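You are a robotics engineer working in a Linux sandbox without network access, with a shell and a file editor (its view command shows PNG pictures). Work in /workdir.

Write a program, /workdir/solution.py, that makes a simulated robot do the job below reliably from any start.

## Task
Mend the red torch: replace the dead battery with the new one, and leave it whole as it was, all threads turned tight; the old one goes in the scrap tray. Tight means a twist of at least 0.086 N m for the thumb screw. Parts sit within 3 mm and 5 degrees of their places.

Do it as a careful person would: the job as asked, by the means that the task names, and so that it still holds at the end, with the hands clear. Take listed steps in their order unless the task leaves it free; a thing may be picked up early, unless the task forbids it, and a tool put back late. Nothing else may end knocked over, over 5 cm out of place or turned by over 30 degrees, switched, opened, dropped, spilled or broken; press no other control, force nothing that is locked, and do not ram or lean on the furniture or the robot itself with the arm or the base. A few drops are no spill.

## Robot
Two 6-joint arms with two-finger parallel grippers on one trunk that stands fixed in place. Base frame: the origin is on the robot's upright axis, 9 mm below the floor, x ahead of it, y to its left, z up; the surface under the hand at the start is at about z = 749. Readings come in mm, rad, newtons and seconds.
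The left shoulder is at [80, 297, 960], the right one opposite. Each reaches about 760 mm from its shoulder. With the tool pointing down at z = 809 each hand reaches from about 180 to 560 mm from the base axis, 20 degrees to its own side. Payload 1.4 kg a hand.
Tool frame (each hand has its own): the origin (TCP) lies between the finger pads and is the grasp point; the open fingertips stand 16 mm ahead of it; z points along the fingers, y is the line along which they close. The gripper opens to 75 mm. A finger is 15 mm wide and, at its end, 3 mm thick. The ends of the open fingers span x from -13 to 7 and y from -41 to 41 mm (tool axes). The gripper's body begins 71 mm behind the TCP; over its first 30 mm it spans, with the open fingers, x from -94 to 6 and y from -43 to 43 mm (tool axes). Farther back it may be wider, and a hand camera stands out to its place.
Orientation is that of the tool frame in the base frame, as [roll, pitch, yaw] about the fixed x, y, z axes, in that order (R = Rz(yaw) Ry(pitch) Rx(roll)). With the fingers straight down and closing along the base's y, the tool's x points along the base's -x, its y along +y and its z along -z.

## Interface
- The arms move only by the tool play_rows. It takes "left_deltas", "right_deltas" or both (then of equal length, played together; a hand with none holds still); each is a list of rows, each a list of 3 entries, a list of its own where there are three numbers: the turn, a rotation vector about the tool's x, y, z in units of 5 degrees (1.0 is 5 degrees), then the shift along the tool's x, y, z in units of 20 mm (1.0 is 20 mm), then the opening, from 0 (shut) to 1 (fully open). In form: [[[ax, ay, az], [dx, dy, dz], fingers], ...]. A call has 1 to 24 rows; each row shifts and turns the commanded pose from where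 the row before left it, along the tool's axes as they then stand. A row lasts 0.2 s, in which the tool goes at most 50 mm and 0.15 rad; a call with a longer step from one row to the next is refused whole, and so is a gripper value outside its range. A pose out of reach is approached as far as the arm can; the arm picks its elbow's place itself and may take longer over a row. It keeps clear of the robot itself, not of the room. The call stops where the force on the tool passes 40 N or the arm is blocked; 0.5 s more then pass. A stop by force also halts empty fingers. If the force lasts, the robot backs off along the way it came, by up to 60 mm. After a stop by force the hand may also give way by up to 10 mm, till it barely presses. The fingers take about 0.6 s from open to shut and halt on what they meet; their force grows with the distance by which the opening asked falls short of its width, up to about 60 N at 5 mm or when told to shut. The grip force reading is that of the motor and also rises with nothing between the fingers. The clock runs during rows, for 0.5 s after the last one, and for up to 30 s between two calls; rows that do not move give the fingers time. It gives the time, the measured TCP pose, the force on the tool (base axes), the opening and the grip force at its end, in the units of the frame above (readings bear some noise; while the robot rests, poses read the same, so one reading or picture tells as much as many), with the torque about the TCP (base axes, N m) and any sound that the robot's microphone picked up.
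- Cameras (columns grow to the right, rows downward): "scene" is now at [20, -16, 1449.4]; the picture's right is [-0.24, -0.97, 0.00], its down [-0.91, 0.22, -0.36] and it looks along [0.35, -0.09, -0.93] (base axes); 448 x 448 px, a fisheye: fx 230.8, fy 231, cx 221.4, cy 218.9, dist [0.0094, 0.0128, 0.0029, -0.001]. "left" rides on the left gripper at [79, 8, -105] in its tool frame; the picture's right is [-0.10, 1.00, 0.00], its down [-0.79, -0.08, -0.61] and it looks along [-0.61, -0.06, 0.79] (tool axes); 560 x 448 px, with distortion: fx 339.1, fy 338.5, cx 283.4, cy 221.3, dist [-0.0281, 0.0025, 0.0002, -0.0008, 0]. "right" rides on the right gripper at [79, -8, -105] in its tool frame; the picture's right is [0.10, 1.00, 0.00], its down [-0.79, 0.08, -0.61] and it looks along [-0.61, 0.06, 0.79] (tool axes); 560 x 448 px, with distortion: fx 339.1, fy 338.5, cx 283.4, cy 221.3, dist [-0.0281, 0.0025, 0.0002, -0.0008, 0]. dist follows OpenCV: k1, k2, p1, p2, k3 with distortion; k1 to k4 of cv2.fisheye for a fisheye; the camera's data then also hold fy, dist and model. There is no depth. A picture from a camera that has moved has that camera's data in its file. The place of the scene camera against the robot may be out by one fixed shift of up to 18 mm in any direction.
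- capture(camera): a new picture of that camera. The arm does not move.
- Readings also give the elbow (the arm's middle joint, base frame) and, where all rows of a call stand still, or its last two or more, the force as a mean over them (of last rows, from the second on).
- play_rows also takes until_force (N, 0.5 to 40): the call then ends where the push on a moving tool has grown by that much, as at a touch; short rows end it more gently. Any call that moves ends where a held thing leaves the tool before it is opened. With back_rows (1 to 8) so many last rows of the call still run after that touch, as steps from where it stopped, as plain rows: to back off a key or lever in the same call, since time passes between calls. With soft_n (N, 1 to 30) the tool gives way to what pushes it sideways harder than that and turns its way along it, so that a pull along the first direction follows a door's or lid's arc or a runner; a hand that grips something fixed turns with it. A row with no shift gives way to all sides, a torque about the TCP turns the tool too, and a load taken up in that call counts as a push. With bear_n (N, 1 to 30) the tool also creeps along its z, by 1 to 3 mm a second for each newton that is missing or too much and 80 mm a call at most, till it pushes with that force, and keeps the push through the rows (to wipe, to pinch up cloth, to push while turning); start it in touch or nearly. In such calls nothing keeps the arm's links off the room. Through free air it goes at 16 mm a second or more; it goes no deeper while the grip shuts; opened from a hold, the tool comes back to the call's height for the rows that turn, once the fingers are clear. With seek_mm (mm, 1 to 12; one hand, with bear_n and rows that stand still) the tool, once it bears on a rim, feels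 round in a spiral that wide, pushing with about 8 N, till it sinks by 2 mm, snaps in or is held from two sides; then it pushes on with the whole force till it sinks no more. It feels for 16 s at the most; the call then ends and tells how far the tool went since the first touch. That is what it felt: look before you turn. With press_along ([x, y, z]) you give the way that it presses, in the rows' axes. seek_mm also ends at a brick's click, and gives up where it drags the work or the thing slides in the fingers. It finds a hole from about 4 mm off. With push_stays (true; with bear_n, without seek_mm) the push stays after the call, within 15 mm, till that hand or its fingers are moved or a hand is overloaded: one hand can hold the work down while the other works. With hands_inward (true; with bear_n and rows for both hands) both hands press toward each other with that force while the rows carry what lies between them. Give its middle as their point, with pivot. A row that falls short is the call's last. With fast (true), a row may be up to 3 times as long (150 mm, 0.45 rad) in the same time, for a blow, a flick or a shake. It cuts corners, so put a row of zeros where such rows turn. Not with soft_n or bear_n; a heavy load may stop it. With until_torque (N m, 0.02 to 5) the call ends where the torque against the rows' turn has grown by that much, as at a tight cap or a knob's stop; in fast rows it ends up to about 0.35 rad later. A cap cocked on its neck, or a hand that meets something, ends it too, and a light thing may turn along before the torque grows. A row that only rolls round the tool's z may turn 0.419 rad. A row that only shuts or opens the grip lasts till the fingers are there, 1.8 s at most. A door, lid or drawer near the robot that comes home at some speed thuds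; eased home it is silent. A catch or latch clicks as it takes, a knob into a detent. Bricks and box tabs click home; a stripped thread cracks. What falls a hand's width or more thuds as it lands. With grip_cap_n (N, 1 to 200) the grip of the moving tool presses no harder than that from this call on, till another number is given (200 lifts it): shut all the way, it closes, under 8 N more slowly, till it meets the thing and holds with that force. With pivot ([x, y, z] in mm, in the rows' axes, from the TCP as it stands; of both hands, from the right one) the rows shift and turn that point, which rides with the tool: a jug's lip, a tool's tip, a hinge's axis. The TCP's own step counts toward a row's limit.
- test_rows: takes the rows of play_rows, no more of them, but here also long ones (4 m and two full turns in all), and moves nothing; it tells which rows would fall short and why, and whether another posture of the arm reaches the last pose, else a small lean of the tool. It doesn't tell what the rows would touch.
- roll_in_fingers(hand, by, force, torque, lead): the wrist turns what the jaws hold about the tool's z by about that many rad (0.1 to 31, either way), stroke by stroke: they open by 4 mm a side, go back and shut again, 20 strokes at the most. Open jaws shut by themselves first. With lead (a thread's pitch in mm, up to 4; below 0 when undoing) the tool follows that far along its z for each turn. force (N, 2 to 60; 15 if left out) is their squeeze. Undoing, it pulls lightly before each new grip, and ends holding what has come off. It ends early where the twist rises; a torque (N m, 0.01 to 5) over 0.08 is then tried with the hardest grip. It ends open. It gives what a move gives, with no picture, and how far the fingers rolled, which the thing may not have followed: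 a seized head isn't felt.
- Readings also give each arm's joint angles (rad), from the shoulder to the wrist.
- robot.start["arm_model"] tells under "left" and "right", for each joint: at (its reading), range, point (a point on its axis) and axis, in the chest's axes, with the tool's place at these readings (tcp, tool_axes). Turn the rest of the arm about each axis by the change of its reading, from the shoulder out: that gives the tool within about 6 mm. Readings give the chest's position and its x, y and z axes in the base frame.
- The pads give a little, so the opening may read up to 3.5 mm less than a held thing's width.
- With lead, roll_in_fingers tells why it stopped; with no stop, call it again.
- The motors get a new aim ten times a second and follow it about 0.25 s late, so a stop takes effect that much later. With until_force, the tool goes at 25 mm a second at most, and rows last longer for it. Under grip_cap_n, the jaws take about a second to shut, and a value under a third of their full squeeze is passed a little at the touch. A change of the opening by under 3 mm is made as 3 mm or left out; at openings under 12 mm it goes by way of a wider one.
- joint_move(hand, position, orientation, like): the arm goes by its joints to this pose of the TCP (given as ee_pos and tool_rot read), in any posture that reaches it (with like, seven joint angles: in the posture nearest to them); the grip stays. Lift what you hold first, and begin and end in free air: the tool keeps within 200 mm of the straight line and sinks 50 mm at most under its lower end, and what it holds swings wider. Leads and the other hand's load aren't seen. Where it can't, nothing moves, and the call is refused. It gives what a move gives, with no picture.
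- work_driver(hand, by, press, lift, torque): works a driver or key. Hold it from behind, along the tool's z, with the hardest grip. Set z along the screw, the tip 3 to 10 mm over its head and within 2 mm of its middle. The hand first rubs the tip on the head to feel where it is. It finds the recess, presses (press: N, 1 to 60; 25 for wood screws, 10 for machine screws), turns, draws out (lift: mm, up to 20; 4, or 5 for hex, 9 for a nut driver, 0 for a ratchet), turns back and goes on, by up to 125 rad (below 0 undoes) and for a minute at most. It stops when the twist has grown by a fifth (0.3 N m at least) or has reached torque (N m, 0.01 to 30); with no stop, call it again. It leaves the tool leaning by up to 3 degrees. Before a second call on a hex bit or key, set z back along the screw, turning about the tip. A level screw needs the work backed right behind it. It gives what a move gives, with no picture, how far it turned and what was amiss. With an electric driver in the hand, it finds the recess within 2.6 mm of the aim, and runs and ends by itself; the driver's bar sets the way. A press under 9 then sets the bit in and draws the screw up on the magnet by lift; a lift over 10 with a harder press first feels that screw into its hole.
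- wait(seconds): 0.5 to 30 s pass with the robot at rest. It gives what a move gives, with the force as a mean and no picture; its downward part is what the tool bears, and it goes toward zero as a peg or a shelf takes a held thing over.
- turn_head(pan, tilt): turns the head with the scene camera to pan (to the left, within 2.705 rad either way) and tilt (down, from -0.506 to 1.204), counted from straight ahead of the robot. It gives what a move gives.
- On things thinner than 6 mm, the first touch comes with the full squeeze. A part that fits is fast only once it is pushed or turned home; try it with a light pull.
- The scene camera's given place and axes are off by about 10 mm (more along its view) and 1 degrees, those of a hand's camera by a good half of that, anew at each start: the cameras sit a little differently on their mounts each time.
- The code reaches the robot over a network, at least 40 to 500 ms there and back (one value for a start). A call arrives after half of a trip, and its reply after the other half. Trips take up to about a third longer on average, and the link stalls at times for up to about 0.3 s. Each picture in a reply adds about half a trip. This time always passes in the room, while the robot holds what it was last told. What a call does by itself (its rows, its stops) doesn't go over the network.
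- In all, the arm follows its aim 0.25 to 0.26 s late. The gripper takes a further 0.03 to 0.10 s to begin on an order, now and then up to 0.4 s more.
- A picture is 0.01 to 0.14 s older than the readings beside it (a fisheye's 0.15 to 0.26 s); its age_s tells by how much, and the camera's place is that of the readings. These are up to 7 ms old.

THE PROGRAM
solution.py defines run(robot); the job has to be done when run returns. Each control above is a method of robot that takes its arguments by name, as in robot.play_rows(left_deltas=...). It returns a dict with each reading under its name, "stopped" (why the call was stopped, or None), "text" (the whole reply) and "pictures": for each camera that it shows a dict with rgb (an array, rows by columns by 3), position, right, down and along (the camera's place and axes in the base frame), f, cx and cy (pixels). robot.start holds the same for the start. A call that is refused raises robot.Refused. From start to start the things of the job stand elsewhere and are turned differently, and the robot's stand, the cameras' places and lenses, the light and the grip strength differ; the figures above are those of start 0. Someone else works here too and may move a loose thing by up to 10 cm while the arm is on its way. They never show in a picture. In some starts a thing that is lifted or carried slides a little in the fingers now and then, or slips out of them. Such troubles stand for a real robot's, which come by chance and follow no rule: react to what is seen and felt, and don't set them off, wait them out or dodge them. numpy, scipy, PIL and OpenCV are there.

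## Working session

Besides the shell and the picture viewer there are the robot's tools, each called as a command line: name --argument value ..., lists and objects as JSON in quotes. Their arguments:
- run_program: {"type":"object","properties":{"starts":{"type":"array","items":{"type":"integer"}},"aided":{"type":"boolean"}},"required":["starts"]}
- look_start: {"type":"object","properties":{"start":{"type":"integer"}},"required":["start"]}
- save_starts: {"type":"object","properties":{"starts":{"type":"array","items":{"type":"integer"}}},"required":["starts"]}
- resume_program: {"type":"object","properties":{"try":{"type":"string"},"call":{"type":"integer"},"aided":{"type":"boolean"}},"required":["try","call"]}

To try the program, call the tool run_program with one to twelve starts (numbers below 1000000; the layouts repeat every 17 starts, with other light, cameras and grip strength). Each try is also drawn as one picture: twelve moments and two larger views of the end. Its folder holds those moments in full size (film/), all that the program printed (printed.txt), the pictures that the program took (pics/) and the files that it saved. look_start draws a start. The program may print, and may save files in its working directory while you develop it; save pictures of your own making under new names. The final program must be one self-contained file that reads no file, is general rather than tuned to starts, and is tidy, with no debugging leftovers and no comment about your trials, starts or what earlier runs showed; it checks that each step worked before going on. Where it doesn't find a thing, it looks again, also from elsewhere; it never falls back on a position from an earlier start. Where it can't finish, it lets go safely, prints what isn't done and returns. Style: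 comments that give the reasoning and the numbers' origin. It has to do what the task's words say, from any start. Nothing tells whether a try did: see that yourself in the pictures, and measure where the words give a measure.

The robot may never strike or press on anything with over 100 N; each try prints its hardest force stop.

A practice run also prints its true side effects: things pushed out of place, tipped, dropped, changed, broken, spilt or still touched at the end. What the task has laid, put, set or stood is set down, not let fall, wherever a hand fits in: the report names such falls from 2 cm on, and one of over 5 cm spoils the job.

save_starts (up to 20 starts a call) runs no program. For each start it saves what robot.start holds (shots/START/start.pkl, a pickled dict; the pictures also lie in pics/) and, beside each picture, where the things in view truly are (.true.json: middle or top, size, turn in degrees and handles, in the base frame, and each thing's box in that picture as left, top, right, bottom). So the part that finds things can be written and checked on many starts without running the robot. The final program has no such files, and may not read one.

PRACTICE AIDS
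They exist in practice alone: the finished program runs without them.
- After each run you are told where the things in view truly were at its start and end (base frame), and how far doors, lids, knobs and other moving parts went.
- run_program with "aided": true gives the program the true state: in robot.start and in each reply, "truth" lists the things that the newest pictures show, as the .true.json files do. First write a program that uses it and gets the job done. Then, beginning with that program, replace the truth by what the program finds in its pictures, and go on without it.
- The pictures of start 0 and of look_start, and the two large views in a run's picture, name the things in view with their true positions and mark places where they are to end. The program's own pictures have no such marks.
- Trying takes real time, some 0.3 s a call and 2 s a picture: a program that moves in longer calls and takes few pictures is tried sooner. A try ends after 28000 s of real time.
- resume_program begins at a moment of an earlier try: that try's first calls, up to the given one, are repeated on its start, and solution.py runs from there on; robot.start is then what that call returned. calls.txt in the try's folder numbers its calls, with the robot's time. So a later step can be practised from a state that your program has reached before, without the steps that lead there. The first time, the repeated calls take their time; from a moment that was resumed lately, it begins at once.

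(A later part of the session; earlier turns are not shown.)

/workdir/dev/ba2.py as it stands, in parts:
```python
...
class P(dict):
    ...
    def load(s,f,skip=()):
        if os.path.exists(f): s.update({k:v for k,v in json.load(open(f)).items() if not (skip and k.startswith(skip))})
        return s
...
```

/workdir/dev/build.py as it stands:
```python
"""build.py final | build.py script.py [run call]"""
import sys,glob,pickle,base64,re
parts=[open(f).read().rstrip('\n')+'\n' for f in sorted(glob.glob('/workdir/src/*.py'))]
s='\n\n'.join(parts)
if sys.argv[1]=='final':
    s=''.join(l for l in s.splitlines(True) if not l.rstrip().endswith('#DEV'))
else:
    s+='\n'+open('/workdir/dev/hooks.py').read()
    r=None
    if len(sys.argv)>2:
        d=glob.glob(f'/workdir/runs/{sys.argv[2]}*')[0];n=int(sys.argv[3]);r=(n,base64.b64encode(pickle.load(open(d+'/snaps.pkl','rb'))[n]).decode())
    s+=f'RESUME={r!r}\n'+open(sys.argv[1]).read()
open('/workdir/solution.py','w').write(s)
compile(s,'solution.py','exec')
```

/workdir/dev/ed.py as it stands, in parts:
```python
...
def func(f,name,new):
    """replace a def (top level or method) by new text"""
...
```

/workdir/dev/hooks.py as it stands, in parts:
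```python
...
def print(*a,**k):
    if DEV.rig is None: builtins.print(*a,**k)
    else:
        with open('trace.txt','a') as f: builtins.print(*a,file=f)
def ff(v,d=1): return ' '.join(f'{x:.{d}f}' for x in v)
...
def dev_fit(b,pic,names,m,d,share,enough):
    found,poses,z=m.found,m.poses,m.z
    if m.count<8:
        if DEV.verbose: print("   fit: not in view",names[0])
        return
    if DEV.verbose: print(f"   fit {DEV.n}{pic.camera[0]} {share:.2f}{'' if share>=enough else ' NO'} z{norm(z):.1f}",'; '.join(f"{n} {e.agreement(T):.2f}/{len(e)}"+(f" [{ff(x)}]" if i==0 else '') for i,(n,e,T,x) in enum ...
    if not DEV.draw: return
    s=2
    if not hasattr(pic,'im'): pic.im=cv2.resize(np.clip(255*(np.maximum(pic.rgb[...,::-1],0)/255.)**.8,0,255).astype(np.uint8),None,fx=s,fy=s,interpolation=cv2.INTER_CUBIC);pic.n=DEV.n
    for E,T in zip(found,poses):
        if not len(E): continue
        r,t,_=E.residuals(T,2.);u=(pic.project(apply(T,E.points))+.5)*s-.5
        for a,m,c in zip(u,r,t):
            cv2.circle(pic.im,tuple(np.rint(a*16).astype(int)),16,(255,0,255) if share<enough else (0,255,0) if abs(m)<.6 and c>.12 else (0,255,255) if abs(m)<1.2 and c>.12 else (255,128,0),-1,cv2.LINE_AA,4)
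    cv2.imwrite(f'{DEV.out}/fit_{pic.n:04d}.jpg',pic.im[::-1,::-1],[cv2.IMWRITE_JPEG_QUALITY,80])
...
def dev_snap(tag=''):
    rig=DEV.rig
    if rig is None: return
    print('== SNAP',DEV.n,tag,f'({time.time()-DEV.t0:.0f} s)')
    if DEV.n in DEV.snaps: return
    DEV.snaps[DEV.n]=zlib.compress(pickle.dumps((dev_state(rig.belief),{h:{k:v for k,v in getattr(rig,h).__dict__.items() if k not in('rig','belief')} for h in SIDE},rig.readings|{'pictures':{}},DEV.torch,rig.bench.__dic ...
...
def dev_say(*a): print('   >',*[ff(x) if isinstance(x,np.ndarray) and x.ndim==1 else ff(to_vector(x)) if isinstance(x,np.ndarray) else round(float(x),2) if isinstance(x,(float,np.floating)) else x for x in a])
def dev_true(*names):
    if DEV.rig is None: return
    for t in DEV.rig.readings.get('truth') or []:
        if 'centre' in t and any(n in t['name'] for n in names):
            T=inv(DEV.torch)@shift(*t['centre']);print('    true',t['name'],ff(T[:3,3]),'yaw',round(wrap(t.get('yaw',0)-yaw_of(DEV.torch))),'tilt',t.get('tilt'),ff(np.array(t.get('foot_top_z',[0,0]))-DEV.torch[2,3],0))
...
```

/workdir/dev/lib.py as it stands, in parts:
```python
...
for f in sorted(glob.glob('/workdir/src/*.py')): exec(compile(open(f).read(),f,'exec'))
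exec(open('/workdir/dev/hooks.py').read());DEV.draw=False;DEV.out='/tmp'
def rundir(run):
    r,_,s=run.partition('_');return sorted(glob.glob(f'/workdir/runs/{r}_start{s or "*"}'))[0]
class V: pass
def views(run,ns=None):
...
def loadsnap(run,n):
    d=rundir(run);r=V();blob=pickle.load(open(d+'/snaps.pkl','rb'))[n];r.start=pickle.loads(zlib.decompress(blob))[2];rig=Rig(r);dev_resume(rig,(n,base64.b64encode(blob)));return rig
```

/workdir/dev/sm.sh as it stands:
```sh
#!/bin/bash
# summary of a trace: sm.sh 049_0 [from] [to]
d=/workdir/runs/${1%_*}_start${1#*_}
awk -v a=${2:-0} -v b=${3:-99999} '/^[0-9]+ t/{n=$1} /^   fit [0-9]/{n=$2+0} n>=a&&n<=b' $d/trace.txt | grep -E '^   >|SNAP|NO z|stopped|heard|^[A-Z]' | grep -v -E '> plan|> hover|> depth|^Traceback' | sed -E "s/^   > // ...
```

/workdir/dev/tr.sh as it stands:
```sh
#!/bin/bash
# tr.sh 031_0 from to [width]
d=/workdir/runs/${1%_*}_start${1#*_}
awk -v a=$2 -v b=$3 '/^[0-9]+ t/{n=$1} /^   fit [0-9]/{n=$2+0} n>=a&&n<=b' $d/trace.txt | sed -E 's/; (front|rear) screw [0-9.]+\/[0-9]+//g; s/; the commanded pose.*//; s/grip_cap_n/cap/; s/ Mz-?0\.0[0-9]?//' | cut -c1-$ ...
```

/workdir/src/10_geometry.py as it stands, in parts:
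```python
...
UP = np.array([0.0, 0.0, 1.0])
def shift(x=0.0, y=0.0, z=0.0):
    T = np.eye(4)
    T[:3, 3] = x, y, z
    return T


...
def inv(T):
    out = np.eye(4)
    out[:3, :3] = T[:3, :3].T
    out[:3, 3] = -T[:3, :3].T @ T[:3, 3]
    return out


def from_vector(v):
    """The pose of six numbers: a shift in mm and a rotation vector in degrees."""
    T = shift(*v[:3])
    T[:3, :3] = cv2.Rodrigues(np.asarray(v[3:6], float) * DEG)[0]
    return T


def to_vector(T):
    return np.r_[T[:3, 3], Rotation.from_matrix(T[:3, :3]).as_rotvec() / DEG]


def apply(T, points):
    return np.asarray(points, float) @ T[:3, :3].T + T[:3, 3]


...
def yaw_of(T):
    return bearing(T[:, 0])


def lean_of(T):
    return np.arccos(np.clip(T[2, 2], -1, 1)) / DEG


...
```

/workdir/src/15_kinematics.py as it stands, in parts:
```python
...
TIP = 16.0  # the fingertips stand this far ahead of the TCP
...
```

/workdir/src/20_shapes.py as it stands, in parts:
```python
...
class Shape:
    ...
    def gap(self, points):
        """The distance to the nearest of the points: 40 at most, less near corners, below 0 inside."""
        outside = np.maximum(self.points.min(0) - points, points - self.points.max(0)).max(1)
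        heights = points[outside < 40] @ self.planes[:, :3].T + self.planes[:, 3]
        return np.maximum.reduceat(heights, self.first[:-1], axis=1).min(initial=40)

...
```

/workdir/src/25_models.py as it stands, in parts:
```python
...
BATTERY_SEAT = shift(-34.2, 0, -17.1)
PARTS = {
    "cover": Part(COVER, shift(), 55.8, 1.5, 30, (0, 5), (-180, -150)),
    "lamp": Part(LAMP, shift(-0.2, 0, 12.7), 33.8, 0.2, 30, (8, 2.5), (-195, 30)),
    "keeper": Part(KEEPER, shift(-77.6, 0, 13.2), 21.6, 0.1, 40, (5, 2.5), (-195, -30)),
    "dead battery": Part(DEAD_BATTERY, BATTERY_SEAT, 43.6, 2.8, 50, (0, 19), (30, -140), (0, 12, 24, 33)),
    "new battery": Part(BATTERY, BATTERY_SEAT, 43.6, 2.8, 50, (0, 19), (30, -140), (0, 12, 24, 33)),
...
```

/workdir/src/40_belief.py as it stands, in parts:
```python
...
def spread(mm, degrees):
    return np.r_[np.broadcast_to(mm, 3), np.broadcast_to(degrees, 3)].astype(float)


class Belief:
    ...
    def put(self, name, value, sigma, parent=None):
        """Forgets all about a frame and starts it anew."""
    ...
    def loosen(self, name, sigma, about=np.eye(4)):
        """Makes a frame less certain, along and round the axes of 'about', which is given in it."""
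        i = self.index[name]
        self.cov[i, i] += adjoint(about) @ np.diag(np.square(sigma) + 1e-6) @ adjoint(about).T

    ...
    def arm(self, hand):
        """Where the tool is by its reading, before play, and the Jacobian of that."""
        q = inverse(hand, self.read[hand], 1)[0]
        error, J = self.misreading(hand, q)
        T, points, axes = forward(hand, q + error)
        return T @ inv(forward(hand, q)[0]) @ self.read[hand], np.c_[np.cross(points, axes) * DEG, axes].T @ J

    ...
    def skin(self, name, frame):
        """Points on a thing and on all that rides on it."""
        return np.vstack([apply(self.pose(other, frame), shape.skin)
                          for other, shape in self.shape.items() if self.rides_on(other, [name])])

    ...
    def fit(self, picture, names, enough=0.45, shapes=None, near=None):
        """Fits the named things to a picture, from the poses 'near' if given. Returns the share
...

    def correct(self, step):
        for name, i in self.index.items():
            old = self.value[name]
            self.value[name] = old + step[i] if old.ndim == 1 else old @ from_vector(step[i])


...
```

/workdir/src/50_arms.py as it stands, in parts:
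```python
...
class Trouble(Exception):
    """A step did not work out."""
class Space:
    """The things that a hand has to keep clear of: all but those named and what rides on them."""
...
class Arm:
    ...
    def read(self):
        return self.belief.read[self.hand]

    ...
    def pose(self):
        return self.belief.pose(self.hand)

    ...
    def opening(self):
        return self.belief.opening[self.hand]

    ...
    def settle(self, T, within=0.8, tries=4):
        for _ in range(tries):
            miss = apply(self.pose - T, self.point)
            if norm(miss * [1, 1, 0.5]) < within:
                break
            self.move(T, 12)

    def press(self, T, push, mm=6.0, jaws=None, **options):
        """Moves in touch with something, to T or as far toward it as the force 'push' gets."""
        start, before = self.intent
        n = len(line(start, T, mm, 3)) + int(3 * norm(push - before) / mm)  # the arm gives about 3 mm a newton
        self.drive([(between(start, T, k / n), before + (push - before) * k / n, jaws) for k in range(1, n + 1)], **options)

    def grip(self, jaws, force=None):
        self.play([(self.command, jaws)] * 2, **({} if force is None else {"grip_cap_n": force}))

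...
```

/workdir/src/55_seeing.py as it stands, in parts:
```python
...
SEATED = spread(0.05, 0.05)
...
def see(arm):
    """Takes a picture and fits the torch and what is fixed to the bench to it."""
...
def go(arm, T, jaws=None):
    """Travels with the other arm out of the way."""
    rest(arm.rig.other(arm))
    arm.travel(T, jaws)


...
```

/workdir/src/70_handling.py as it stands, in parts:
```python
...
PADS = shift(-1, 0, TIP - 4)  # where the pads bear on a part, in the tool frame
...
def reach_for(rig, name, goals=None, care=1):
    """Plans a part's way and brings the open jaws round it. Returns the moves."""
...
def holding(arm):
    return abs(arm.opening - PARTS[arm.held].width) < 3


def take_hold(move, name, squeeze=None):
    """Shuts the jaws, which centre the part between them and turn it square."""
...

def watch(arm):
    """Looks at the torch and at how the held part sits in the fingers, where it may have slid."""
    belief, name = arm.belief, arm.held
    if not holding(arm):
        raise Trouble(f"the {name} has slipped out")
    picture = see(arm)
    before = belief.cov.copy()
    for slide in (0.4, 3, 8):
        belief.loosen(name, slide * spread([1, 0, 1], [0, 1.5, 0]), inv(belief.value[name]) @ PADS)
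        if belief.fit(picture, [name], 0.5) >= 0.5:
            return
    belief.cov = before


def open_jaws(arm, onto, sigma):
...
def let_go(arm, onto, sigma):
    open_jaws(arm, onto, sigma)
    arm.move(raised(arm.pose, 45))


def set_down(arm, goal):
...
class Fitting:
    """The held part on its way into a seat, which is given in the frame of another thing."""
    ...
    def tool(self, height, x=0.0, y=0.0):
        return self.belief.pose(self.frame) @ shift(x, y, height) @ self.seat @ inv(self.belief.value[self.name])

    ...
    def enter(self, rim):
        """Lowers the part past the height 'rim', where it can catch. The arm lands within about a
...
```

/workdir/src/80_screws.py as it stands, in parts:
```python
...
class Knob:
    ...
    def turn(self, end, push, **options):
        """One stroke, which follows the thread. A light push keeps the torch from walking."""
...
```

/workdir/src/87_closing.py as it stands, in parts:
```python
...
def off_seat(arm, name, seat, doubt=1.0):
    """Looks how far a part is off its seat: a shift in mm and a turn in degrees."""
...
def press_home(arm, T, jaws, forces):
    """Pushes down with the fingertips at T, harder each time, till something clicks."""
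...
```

View /workdir/dev/m.png

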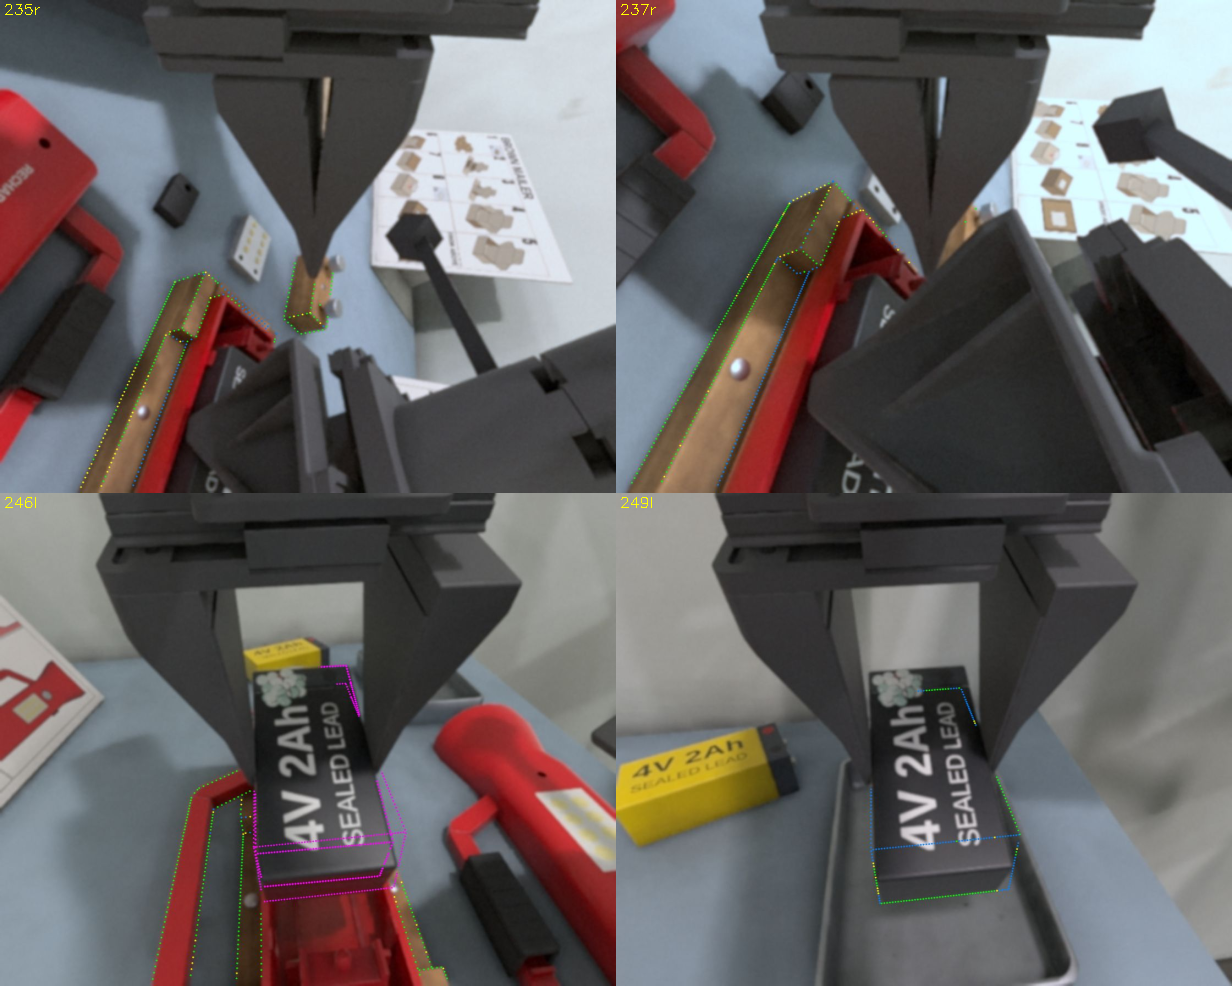

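```bash
cd /workdir && for r in "049_4 272 282" "049_8 240 248"; do dev/tr.sh $r 90 | grep -E '^[0-9]' | grep -E 'o43|-1[0-9]\.[0-9]\] '; done; python3 - <<'E'
from dev.ed import *
sub('40','''    def correct(self, step):''','''    def refit(self, picture, name, guesses, sigma, about=np.eye(4), enough=0.5):
        """Fits a thing from several guesses at its pose in its parent's frame, and keeps the best."""
        parent, old = self.parent[name], (self.value[name], self.cov.copy())

        def share(guess, enough=np.inf):
            self.put(name, guess, spread(0.1, 0.1), parent)
            self.loosen(name, sigma, about)
            return self.fit(picture, [name], enough)

        if share(max(guesses, key=share), enough) >= enough:
            return True
        self.value[name], self.cov = old
        return False

    def correct(self, step):''')
func('70','watch','''
def watch(arm):
    """Looks at the torch and at how the held part sits in the fingers, where it may have slid."""
    belief, name = arm.belief, arm.held
    if not holding(arm):
        raise Trouble(f"the {name} has slipped out")
    picture, pads, slide = see(arm), inv(belief.value[name]) @ PADS, spread([1, 0, 1], [0, 1.5, 0])
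    belief.loosen(name, 0.4 * slide, pads)
    share = belief.fit(picture, [name], 0.7)
    if share < 0.7:
        guesses = [PADS @ turn("y", angle) @ inv(pads) for angle in range(-30, 31, 10)]
        if not belief.refit(picture, name, guesses, 3 * slide, pads, max(share + 0.12, 0.55)):
            belief.fit(picture, [name])
''')
sub('/workdir/dev/hooks.py','''    found,poses,z=m.found,m.poses,m.z
''','''    found,poses,z=m.found,m.poses,m.z
    if enough>1: return
''')
E
cat > dev/x.py <<'E'
def fetch(rig,n):
    b=rig.belief
    while 1:
        m=reach_for(rig,n,[b.pose('body')@PARTS[n].seat],8);take_hold(m[0],n)
        if len(m)==1: return Fitting(m[0].arm,'body',PARTS[n].seat)
        set_down(m[0].arm,m[0].goal)
def hover(f,h):
    a=f.arm;go(a,f.tool(h+18));watch(a);a.settle(f.tool(h+2));watch(a);a.settle(f.tool(h),.6)
def main(rig,b,L,R):
    a=L if L.held else R;f=Fitting(a,'body',shift(.85)@BATTERY_SEAT);f.enter(31)
    for h in (15,5,0): a.press(f.tool(h,-2),0*UP,4);dev_say(f.height)
    for F in (5,10,15): a.press(f.tool(0),-F*UP);dev_say(f.height)
    let_go(a,'body',SEATED);off_seat(a,'new battery',BATTERY_SEAT);dev_true('body','new');dev_snap('battery in')
    for n in ('keeper','lamp','cover'):
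        f=fetch(rig,n);a=f.arm;dev_snap('have '+n);hover(f,30 if n=='cover' else 16)
        for h in (20,12,8,4,0,-4,-8)[n!='cover':]: a.press(f.tool(h),0*UP,3);dev_say(h,f.height)
        T=a.pose;let_go(a,'body',SEATED);off_seat(a,n,PARTS[n].seat);dev_true('body',n);dev_snap(n+' laid')
        if n=='keeper':
            T[:3,3]+=apply(b.pose('body'),[-87,0,22.4])-apply(T,TIP*UP)
            press_home(a,T,13,(6,10,14,18,24,30));a.grip(50);off_seat(a,n,PARTS[n].seat);dev_true('body',n);dev_snap(n+' pressed')
    dev_true('clip')
E
python3 dev/build.py dev/x.py 049_start8 264; cd dev; cat > t.py <<'E'
from lib import *
for r,ns in (('049_0',[246,249]),('049_8',[218])):
  for v in views(r,ns):
    b=v.b;a=V();a.belief=b;a.hand=v.h;a.look=lambda:v.pic;a.held=[n for n in b.parent if b.parent[n]==v.h and n in PARTS][0];a.opening=b.opening[v.h];T=b.value[a.held];watch(a);print(ff(to_vector(inv(T)@b.value[a.held])))
E
python3 t.py | grep -v cradle
```

```text
272 t458 R8  tip[-82.5 -10.7 52.1] r[-175.8 0.2 -57.4] push[0.7 4.0 -14.4] o0.0 g40 
273 t459 L2  tip[-32.1 -0.5 44.1] r[0.1 -0.6 -0.6] push[0.1 0.0 1.4] o43.6 g53 
274 t460 L3  tip[-32.3 -0.1 59.7] r[0.2 -0.3 -0.6] push[-0.0 0.0 -0.3] o43.6 g53 
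275 t462 L3  tip[-32.7 -0.4 67.2] r[0.2 -0.6 -0.7] push[0.1 0.1 0.4] o43.6 g53 
276 t463 L4  tip[-32.9 1.1 82.6] r[0.3 -0.4 -0.7] push[0.0 0.0 0.3] o43.6 g53 
282 t476 L1  tip[-32.5 -0.0 98.1] r[0.3 -0.2 -0.5] push[-0.2 -0.1 0.2] o43.6 g53 
240 t350 R8  tip[20.7 -3.3 52.3] r[5.7 -0.5 56.7] push[-1.3 5.3 -14.1] o0.0 g38 
241 t351 L3  tip[-29.2 0.4 48.1] r[0.3 31.4 -0.9] push[-1.4 0.3 3.6] o43.6 g49 
242 t352 L3  tip[-27.7 0.4 61.6] r[-0.0 32.1 -0.5] push[-0.7 0.2 1.0] o43.6 g50 
243 t353 L3  tip[-26.4 -0.2 72.2] r[-0.2 32.2 -0.3] push[-0.6 0.1 0.9] o43.6 g50 
244 t355 L4  tip[-27.1 0.2 87.2] r[-0.2 32.0 -0.2] push[-0.2 0.0 0.3] o43.6 g50 
   fit 0l 0.16 NO z2.8 dead battery 0.16/191 [2.8 -0.1 1.1 0.0 -1.3 0.1]
   fit 0l 0.42 NO z1.9 dead battery 0.42/178 [4.5 -0.0 3.6 0.0 -1.3 0.1]
   fit 0l 0.16 NO z2.8 dead battery 0.16/191 [2.8 -0.1 1.1 0.0 -1.3 0.1]
0.0 0.0 0.0 0.0 0.0 0.0
   fit 0l 0.50 NO z3.8 dead battery 0.50/209 [3.6 -0.1 -1.5 -0.0 -0.9 0.2]
   fit 0l 0.79 z4.1 dead battery 0.79/201 [8.3 -0.0 0.7 -0.0 -18.2 0.1]
8.3 -0.0 0.7 -0.0 -18.2 0.0
   fit 0l 0.34 NO z0.7 keeper 0.34/82 [-0.3 -0.0 0.3 -0.0 -0.4 0.0]
   fit 0l 0.88 z0.7 keeper 0.88/78 [0.1 -0.0 0.1 0.0 3.3 -0.0]
1.2 -0.0 -1.8 0.0 -16.7 -0.0
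```

resume_program --try "runs/049_start8" --call 264 --aided true

```text
start 8: the program ran to its end; ended at 386 s after 2 calls; force stops 0; side effects: none; picture: runs/050_start8/film.png
truly, at the start (base frame, mm): new battery middle [467.0, 218.0, 753.0], turned -5.0 degrees; case cover middle [386.0, 132.0, 797.0], turned -44.0 degrees; grip clip middle [393.0, 191.0, 781.0], turned -44.0 degrees; thumb screw middle [302.0, 192.0, 796.0], turned -44.0 degrees; thumb screw middle [405.0, 94.0, 796.0], turned -44.0 degrees; scrap tray top [581.0, -4.0, 742.0], turned -3.0 degrees; torch body middle [386.0, 132.0, 775.0], turned -44.0 degrees; leaflet middle [603.0, 346.0, 871.0], turned -47.0 degrees; scrap tray middle [581.0, -4.0, 750.0], turned -3.0 degrees
truly, at the end (base frame, mm): new battery middle [442.0, 211.0, 760.0], turned -47.0 degrees; side lamp middle [238.0, 267.0, 742.0], turned -74.0 degrees; case cover middle [311.0, 24.0, 757.0], turned -44.0 degrees; battery keeper middle [457.0, -26.0, 743.0], turned -134.0 degrees; grip clip middle [319.0, 83.0, 749.0], turned -44.0 degrees; thumb screw middle [272.0, 353.0, 764.0], turned -20.0 degrees; thumb screw middle [309.0, 317.0, 764.0], turned -74.0 degrees; dead battery middle [581.0, -6.0, 757.0], turned -2.0 degrees; scrap tray top [582.0, -5.0, 742.0], turned -3.0 degrees; torch body middle [417.0, 102.0, 776.0], turned -45.0 degrees; scrap tray middle [582.0, -5.0, 750.0], turned -3.0 degrees; leaflet middle [603.0, 346.0, 871.0], turned -47.0 degrees
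truly, parts that move: brown mailer tuck flap turns from 90 (shut) to 0 (open) degrees: -0 at the start, -0 to -0 on the way, -0 at the end; brown mailer lid turns from 90 (shut) to 0 (open) degrees: -0 at the start, -0 to -0 on the way, -0 at the end; brown mailer back wall turns from 90 (shut) to 0 (open) degrees: -0 at the start, -0 to -0 on the way, -0 at the end; brown mailer front wall turns from 90 (shut) to 0 (open) degrees: 0 at the start, 0 to 0 on the way, 0 at the end; brown mailer left lid wing turns from 90 (shut) to 0 (open) degrees: 0 at the start, 0 to 0 on the way, 0 at the end
FAILED Trouble('the left arm stopped in row 6 (left hand): the held thing left the tool; the commanded pose is now the measured one')
```

```bash
cd /workdir && sed -i "s/|stopped|heard|/|stopped|heard|^    true|/; s/s\/^   > \/\/;/s\/^   > \/\/; s\/^    true\/T\/;/" dev/sm.sh && dev/sm.sh 050_8
```

```text
266 push[0.8 0.4 -8.1] 'stopped': 'stopped in row 6 (left hand): the held thing left the tool|    raise Trouble(f"the {self.hand} arm {reply['stopped'] or 'is out of reach'}")|<run_path>.Trouble: the left arm stopped in row 6 (left hand): the held thing left the tool|# 266 end|
```

```bash
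cd /workdir && dev/tr.sh 049_8 257 264 150 | grep -v '^   fit'; dev/tr.sh 050_8 265 266 130 | head -2; cd dev; cat > t.py <<'E'
from lib import *
rig=loadsnap('049_8',264);b=rig.belief;L=rig.left;C=L.command
for n,k,o in pickle.load(open(rundir('050_8')+'/log.pkl','rb'))[1:]:
    for r in k['left_deltas']:
        C=C@from_vector(np.r_[np.array(r[1])*20,np.array(r[0])*5]);b.read['left']=C;T=b.pose('new battery');X=b.skin('new battery','cradle')
        print(o['n'],ff(T[:3,3],0),round(yaw_of(T)),round(lean_of(T)),'gap',round(Space(b,['left']).gap(X)))
E
python3 t.py; python3 -c "
import cv2,glob,numpy as np
f=sorted(glob.glob('/workdir/runs/050_start8/film/*'));print(len(f),cv2.imread(f[0]).shape)
cv2.imwrite('m.png',cv2.resize(cv2.imread('/workdir/runs/050_start8/film.png'),None,fx=.8,fy=.8))"
```

```text
== SNAP 257 battery (378 s)
== SNAP 257 scrapped (379 s)
   > plan new battery ('left', (0, 0, 0), (0, 0), 32, '-34 0 0')
258 t378 L13  tip[-0.9 128.6 62.5] r[38.1 -0.7 -0.0] push[0.4 0.5 -0.4] o74.6 g0 
260 t379 L2  tip[-1.3 131.6 34.9] r[38.0 -0.5 -0.0] push[0.2 0.1 -0.7] o74.6 g0 
262 t380 L2  tip[-1.6 130.0 16.2] r[38.5 -0.5 -0.3] push[-0.2 0.2 0.7] o74.6 g0 
263 t381 L1  tip[-2.2 131.8 17.4] r[38.2 -0.4 -0.0] push[0.1 -0.1 0.2] o74.6 g0 
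264 t382 L2 cap=50 tip[-2.1 131.8 17.7] r[38.1 -0.4 -0.0] push[0.1 -0.1 -0.0] o43.6 g50 
== SNAP 264 end (384 s)
265 t383 L2  tip[-5.2 131.3 62.6] r[38.1 -0.9 -0.2] push[0.0 0.2 0.1] o43.6 g50 
266 t386 L8  tip[-21.1 27.2 105.9] r[8.1 -0.0 0.4] push[0.8 0.4 -8.1] o0.0 g38 {'stopped': 'stopped in row 6 (left hand): the held
265 -3 133 30 38 0 gap 20
265 -3 133 53 38 0 gap 20
266 -3 112 65 32 0 gap 26
266 -4 92 77 27 0 gap 37
266 -6 73 76 22 0 gap 28
266 -10 54 79 16 1 gap 26
266 -16 36 89 11 1 gap 32
266 -24 18 88 5 1 gap 31
266 -32 1 91 0 1 gap 34
266 -33 1 78 0 1 gap 22
12 (400, 640, 3)
```

View /workdir/dev/m.png

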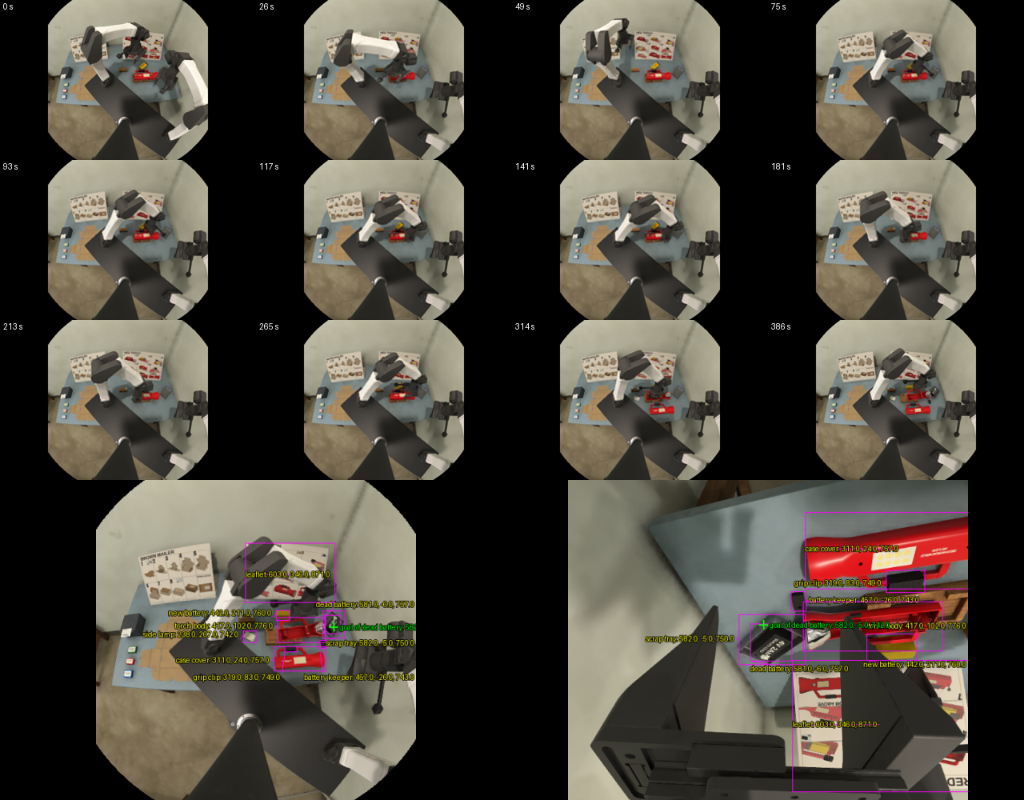

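```bash
cd /workdir && python3 dev/build.py dev/x.py 049_start4 330
```

```text
(no output)
```

resume_program --try "runs/049_start4" --call 330 --aided true

```text
start 4: the program ran to its end; ended at 719 s after 124 calls; force stops 0; side effects: none; picture: runs/051_start4/film.png
truly, at the start (base frame, mm): new battery middle [650.0, -77.0, 757.0], turned 52.0 degrees; case cover middle [490.0, 64.0, 802.0], turned -46.0 degrees; grip clip middle [500.0, 123.0, 785.0], turned -46.0 degrees; thumb screw middle [409.0, 127.0, 801.0], turned -46.0 degrees; thumb screw middle [507.0, 25.0, 801.0], turned -46.0 degrees; scrap tray top [525.0, -174.0, 746.0], turned -46.0 degrees; torch body middle [490.0, 64.0, 779.0], turned -46.0 degrees; scrap tray middle [525.0, -174.0, 755.0], turned -46.0 degrees; brown mailer right lid wing middle [213.0, 455.0, 744.0], turned to 0.0 degrees (shut 90.0, open 0.0)
truly, at the end (base frame, mm): case cover middle [494.0, 62.0, 802.0], turned -46.0 degrees; grip clip middle [502.0, 121.0, 787.0], turned -46.0 degrees; dead battery middle [523.0, -177.0, 761.0], turned -46.0 degrees; scrap tray top [525.0, -174.0, 746.0], turned -46.0 degrees; torch body middle [493.0, 62.0, 779.0], turned -46.0 degrees; scrap tray middle [525.0, -174.0, 755.0], turned -46.0 degrees; leaflet middle [793.0, 205.0, 875.0], turned -42.0 degrees
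truly, parts that move: brown mailer right lid wing turns from 90 (shut) to 0 (open) degrees: 0 at the start, 0 to 0 on the way, 0 at the end; brown mailer lid turns from 90 (shut) to 0 (open) degrees: -0 at the start, -0 to -0 on the way, -0 at the end; brown mailer tuck flap turns from 90 (shut) to 0 (open) degrees: -0 at the start, -0 to -0 on the way, -0 at the end; brown mailer back wall turns from 90 (shut) to 0 (open) degrees: -0 at the start, -0 to -0 on the way, -0 at the end; brown mailer left lid wing turns from 90 (shut) to 0 (open) degrees: 0 at the start, 0 to 0 on the way, 0 at the end; brown mailer left back ear turns from 90 (shut) to 0 (open) degrees: 0 at the start, 0 to 0 on the way, 0 at the end; brown mailer left outer wall turns from 90 (shut) to 0 (open) degrees: -0 at the start, -0 to -0 on the way, -0 at the end; brown mailer right inner wall turns from 90 (shut) to 0 (open) degrees: -0 at the start, -0 to -0 on the way, -0 at the end
```

```bash
cd /workdir && dev/sm.sh 051_4
```

```text
down 20.75|12.09|5.32|4.73|-0.75|-1.75|-2.47|off seat new battery -0.9 -0.6 1.3 -0.3 0.2 -0.1|T new battery -29.4 -0.2 38.0 yaw 0 tilt 0 23 53|T torch body 4.2 14.6 37.0 yaw 0 tilt 0 1 73|# 350 battery in|# 356 have keeper|12 11.77|8 8.6|4 6.51|0 1.61|-4 1.02|-8 0.83|off seat keeper 0.2 0.5 1.8 0.1 0.2 0.1|T battery keeper -73.3 0.5 60.0 yaw 0 tilt 0 55 65|T torch body 4.2 14.6 37.0 yaw 0 tilt 0 1 73|# 375 keeper laid|385 push[0.0 -0.1 -22.9] 'heard': 'snap'}|off seat keeper 0.1 0.1 1.1 0.3 0.3 -0.3|T battery keeper -73.3 0.5 59.0 yaw 0 tilt 0 53 64|T torch body 4.2 14.6 37.0 yaw 0 tilt 0 1 73|# 390 keeper pressed|# 399 have lamp|12 6.77|8 0.49|4 -0.28|0 -0.28|-4 -0.21|-8 -0.14|off seat lamp -13.6 -1.7 0.1 0.0 0.0 -0.4|T side lamp -9.6 -1.2 58.0 yaw -1 tilt 0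 53 62|T torch body 4.2 14.6 37.0 yaw 0 tilt 0 1 73|# 422 lamp laid|# 431 have cover|20 20.02|12 9.5|8 6.17|4 3.78|0 1.36|-4 -0.44|-8 -0.47|off seat cover 0.3 -0.3 0.4 -0.9 0.1 0.4|T case cover 4.2 16.0 60.0 yaw 0 tilt 0 40 79|T torch body 3.5 15.3 37.0 yaw 0 tilt 0 1 73|# 454 cover laid|T grip clip -32.7 62.7 45.0 yaw 0 tilt 0 34 56|# 454 end|
```

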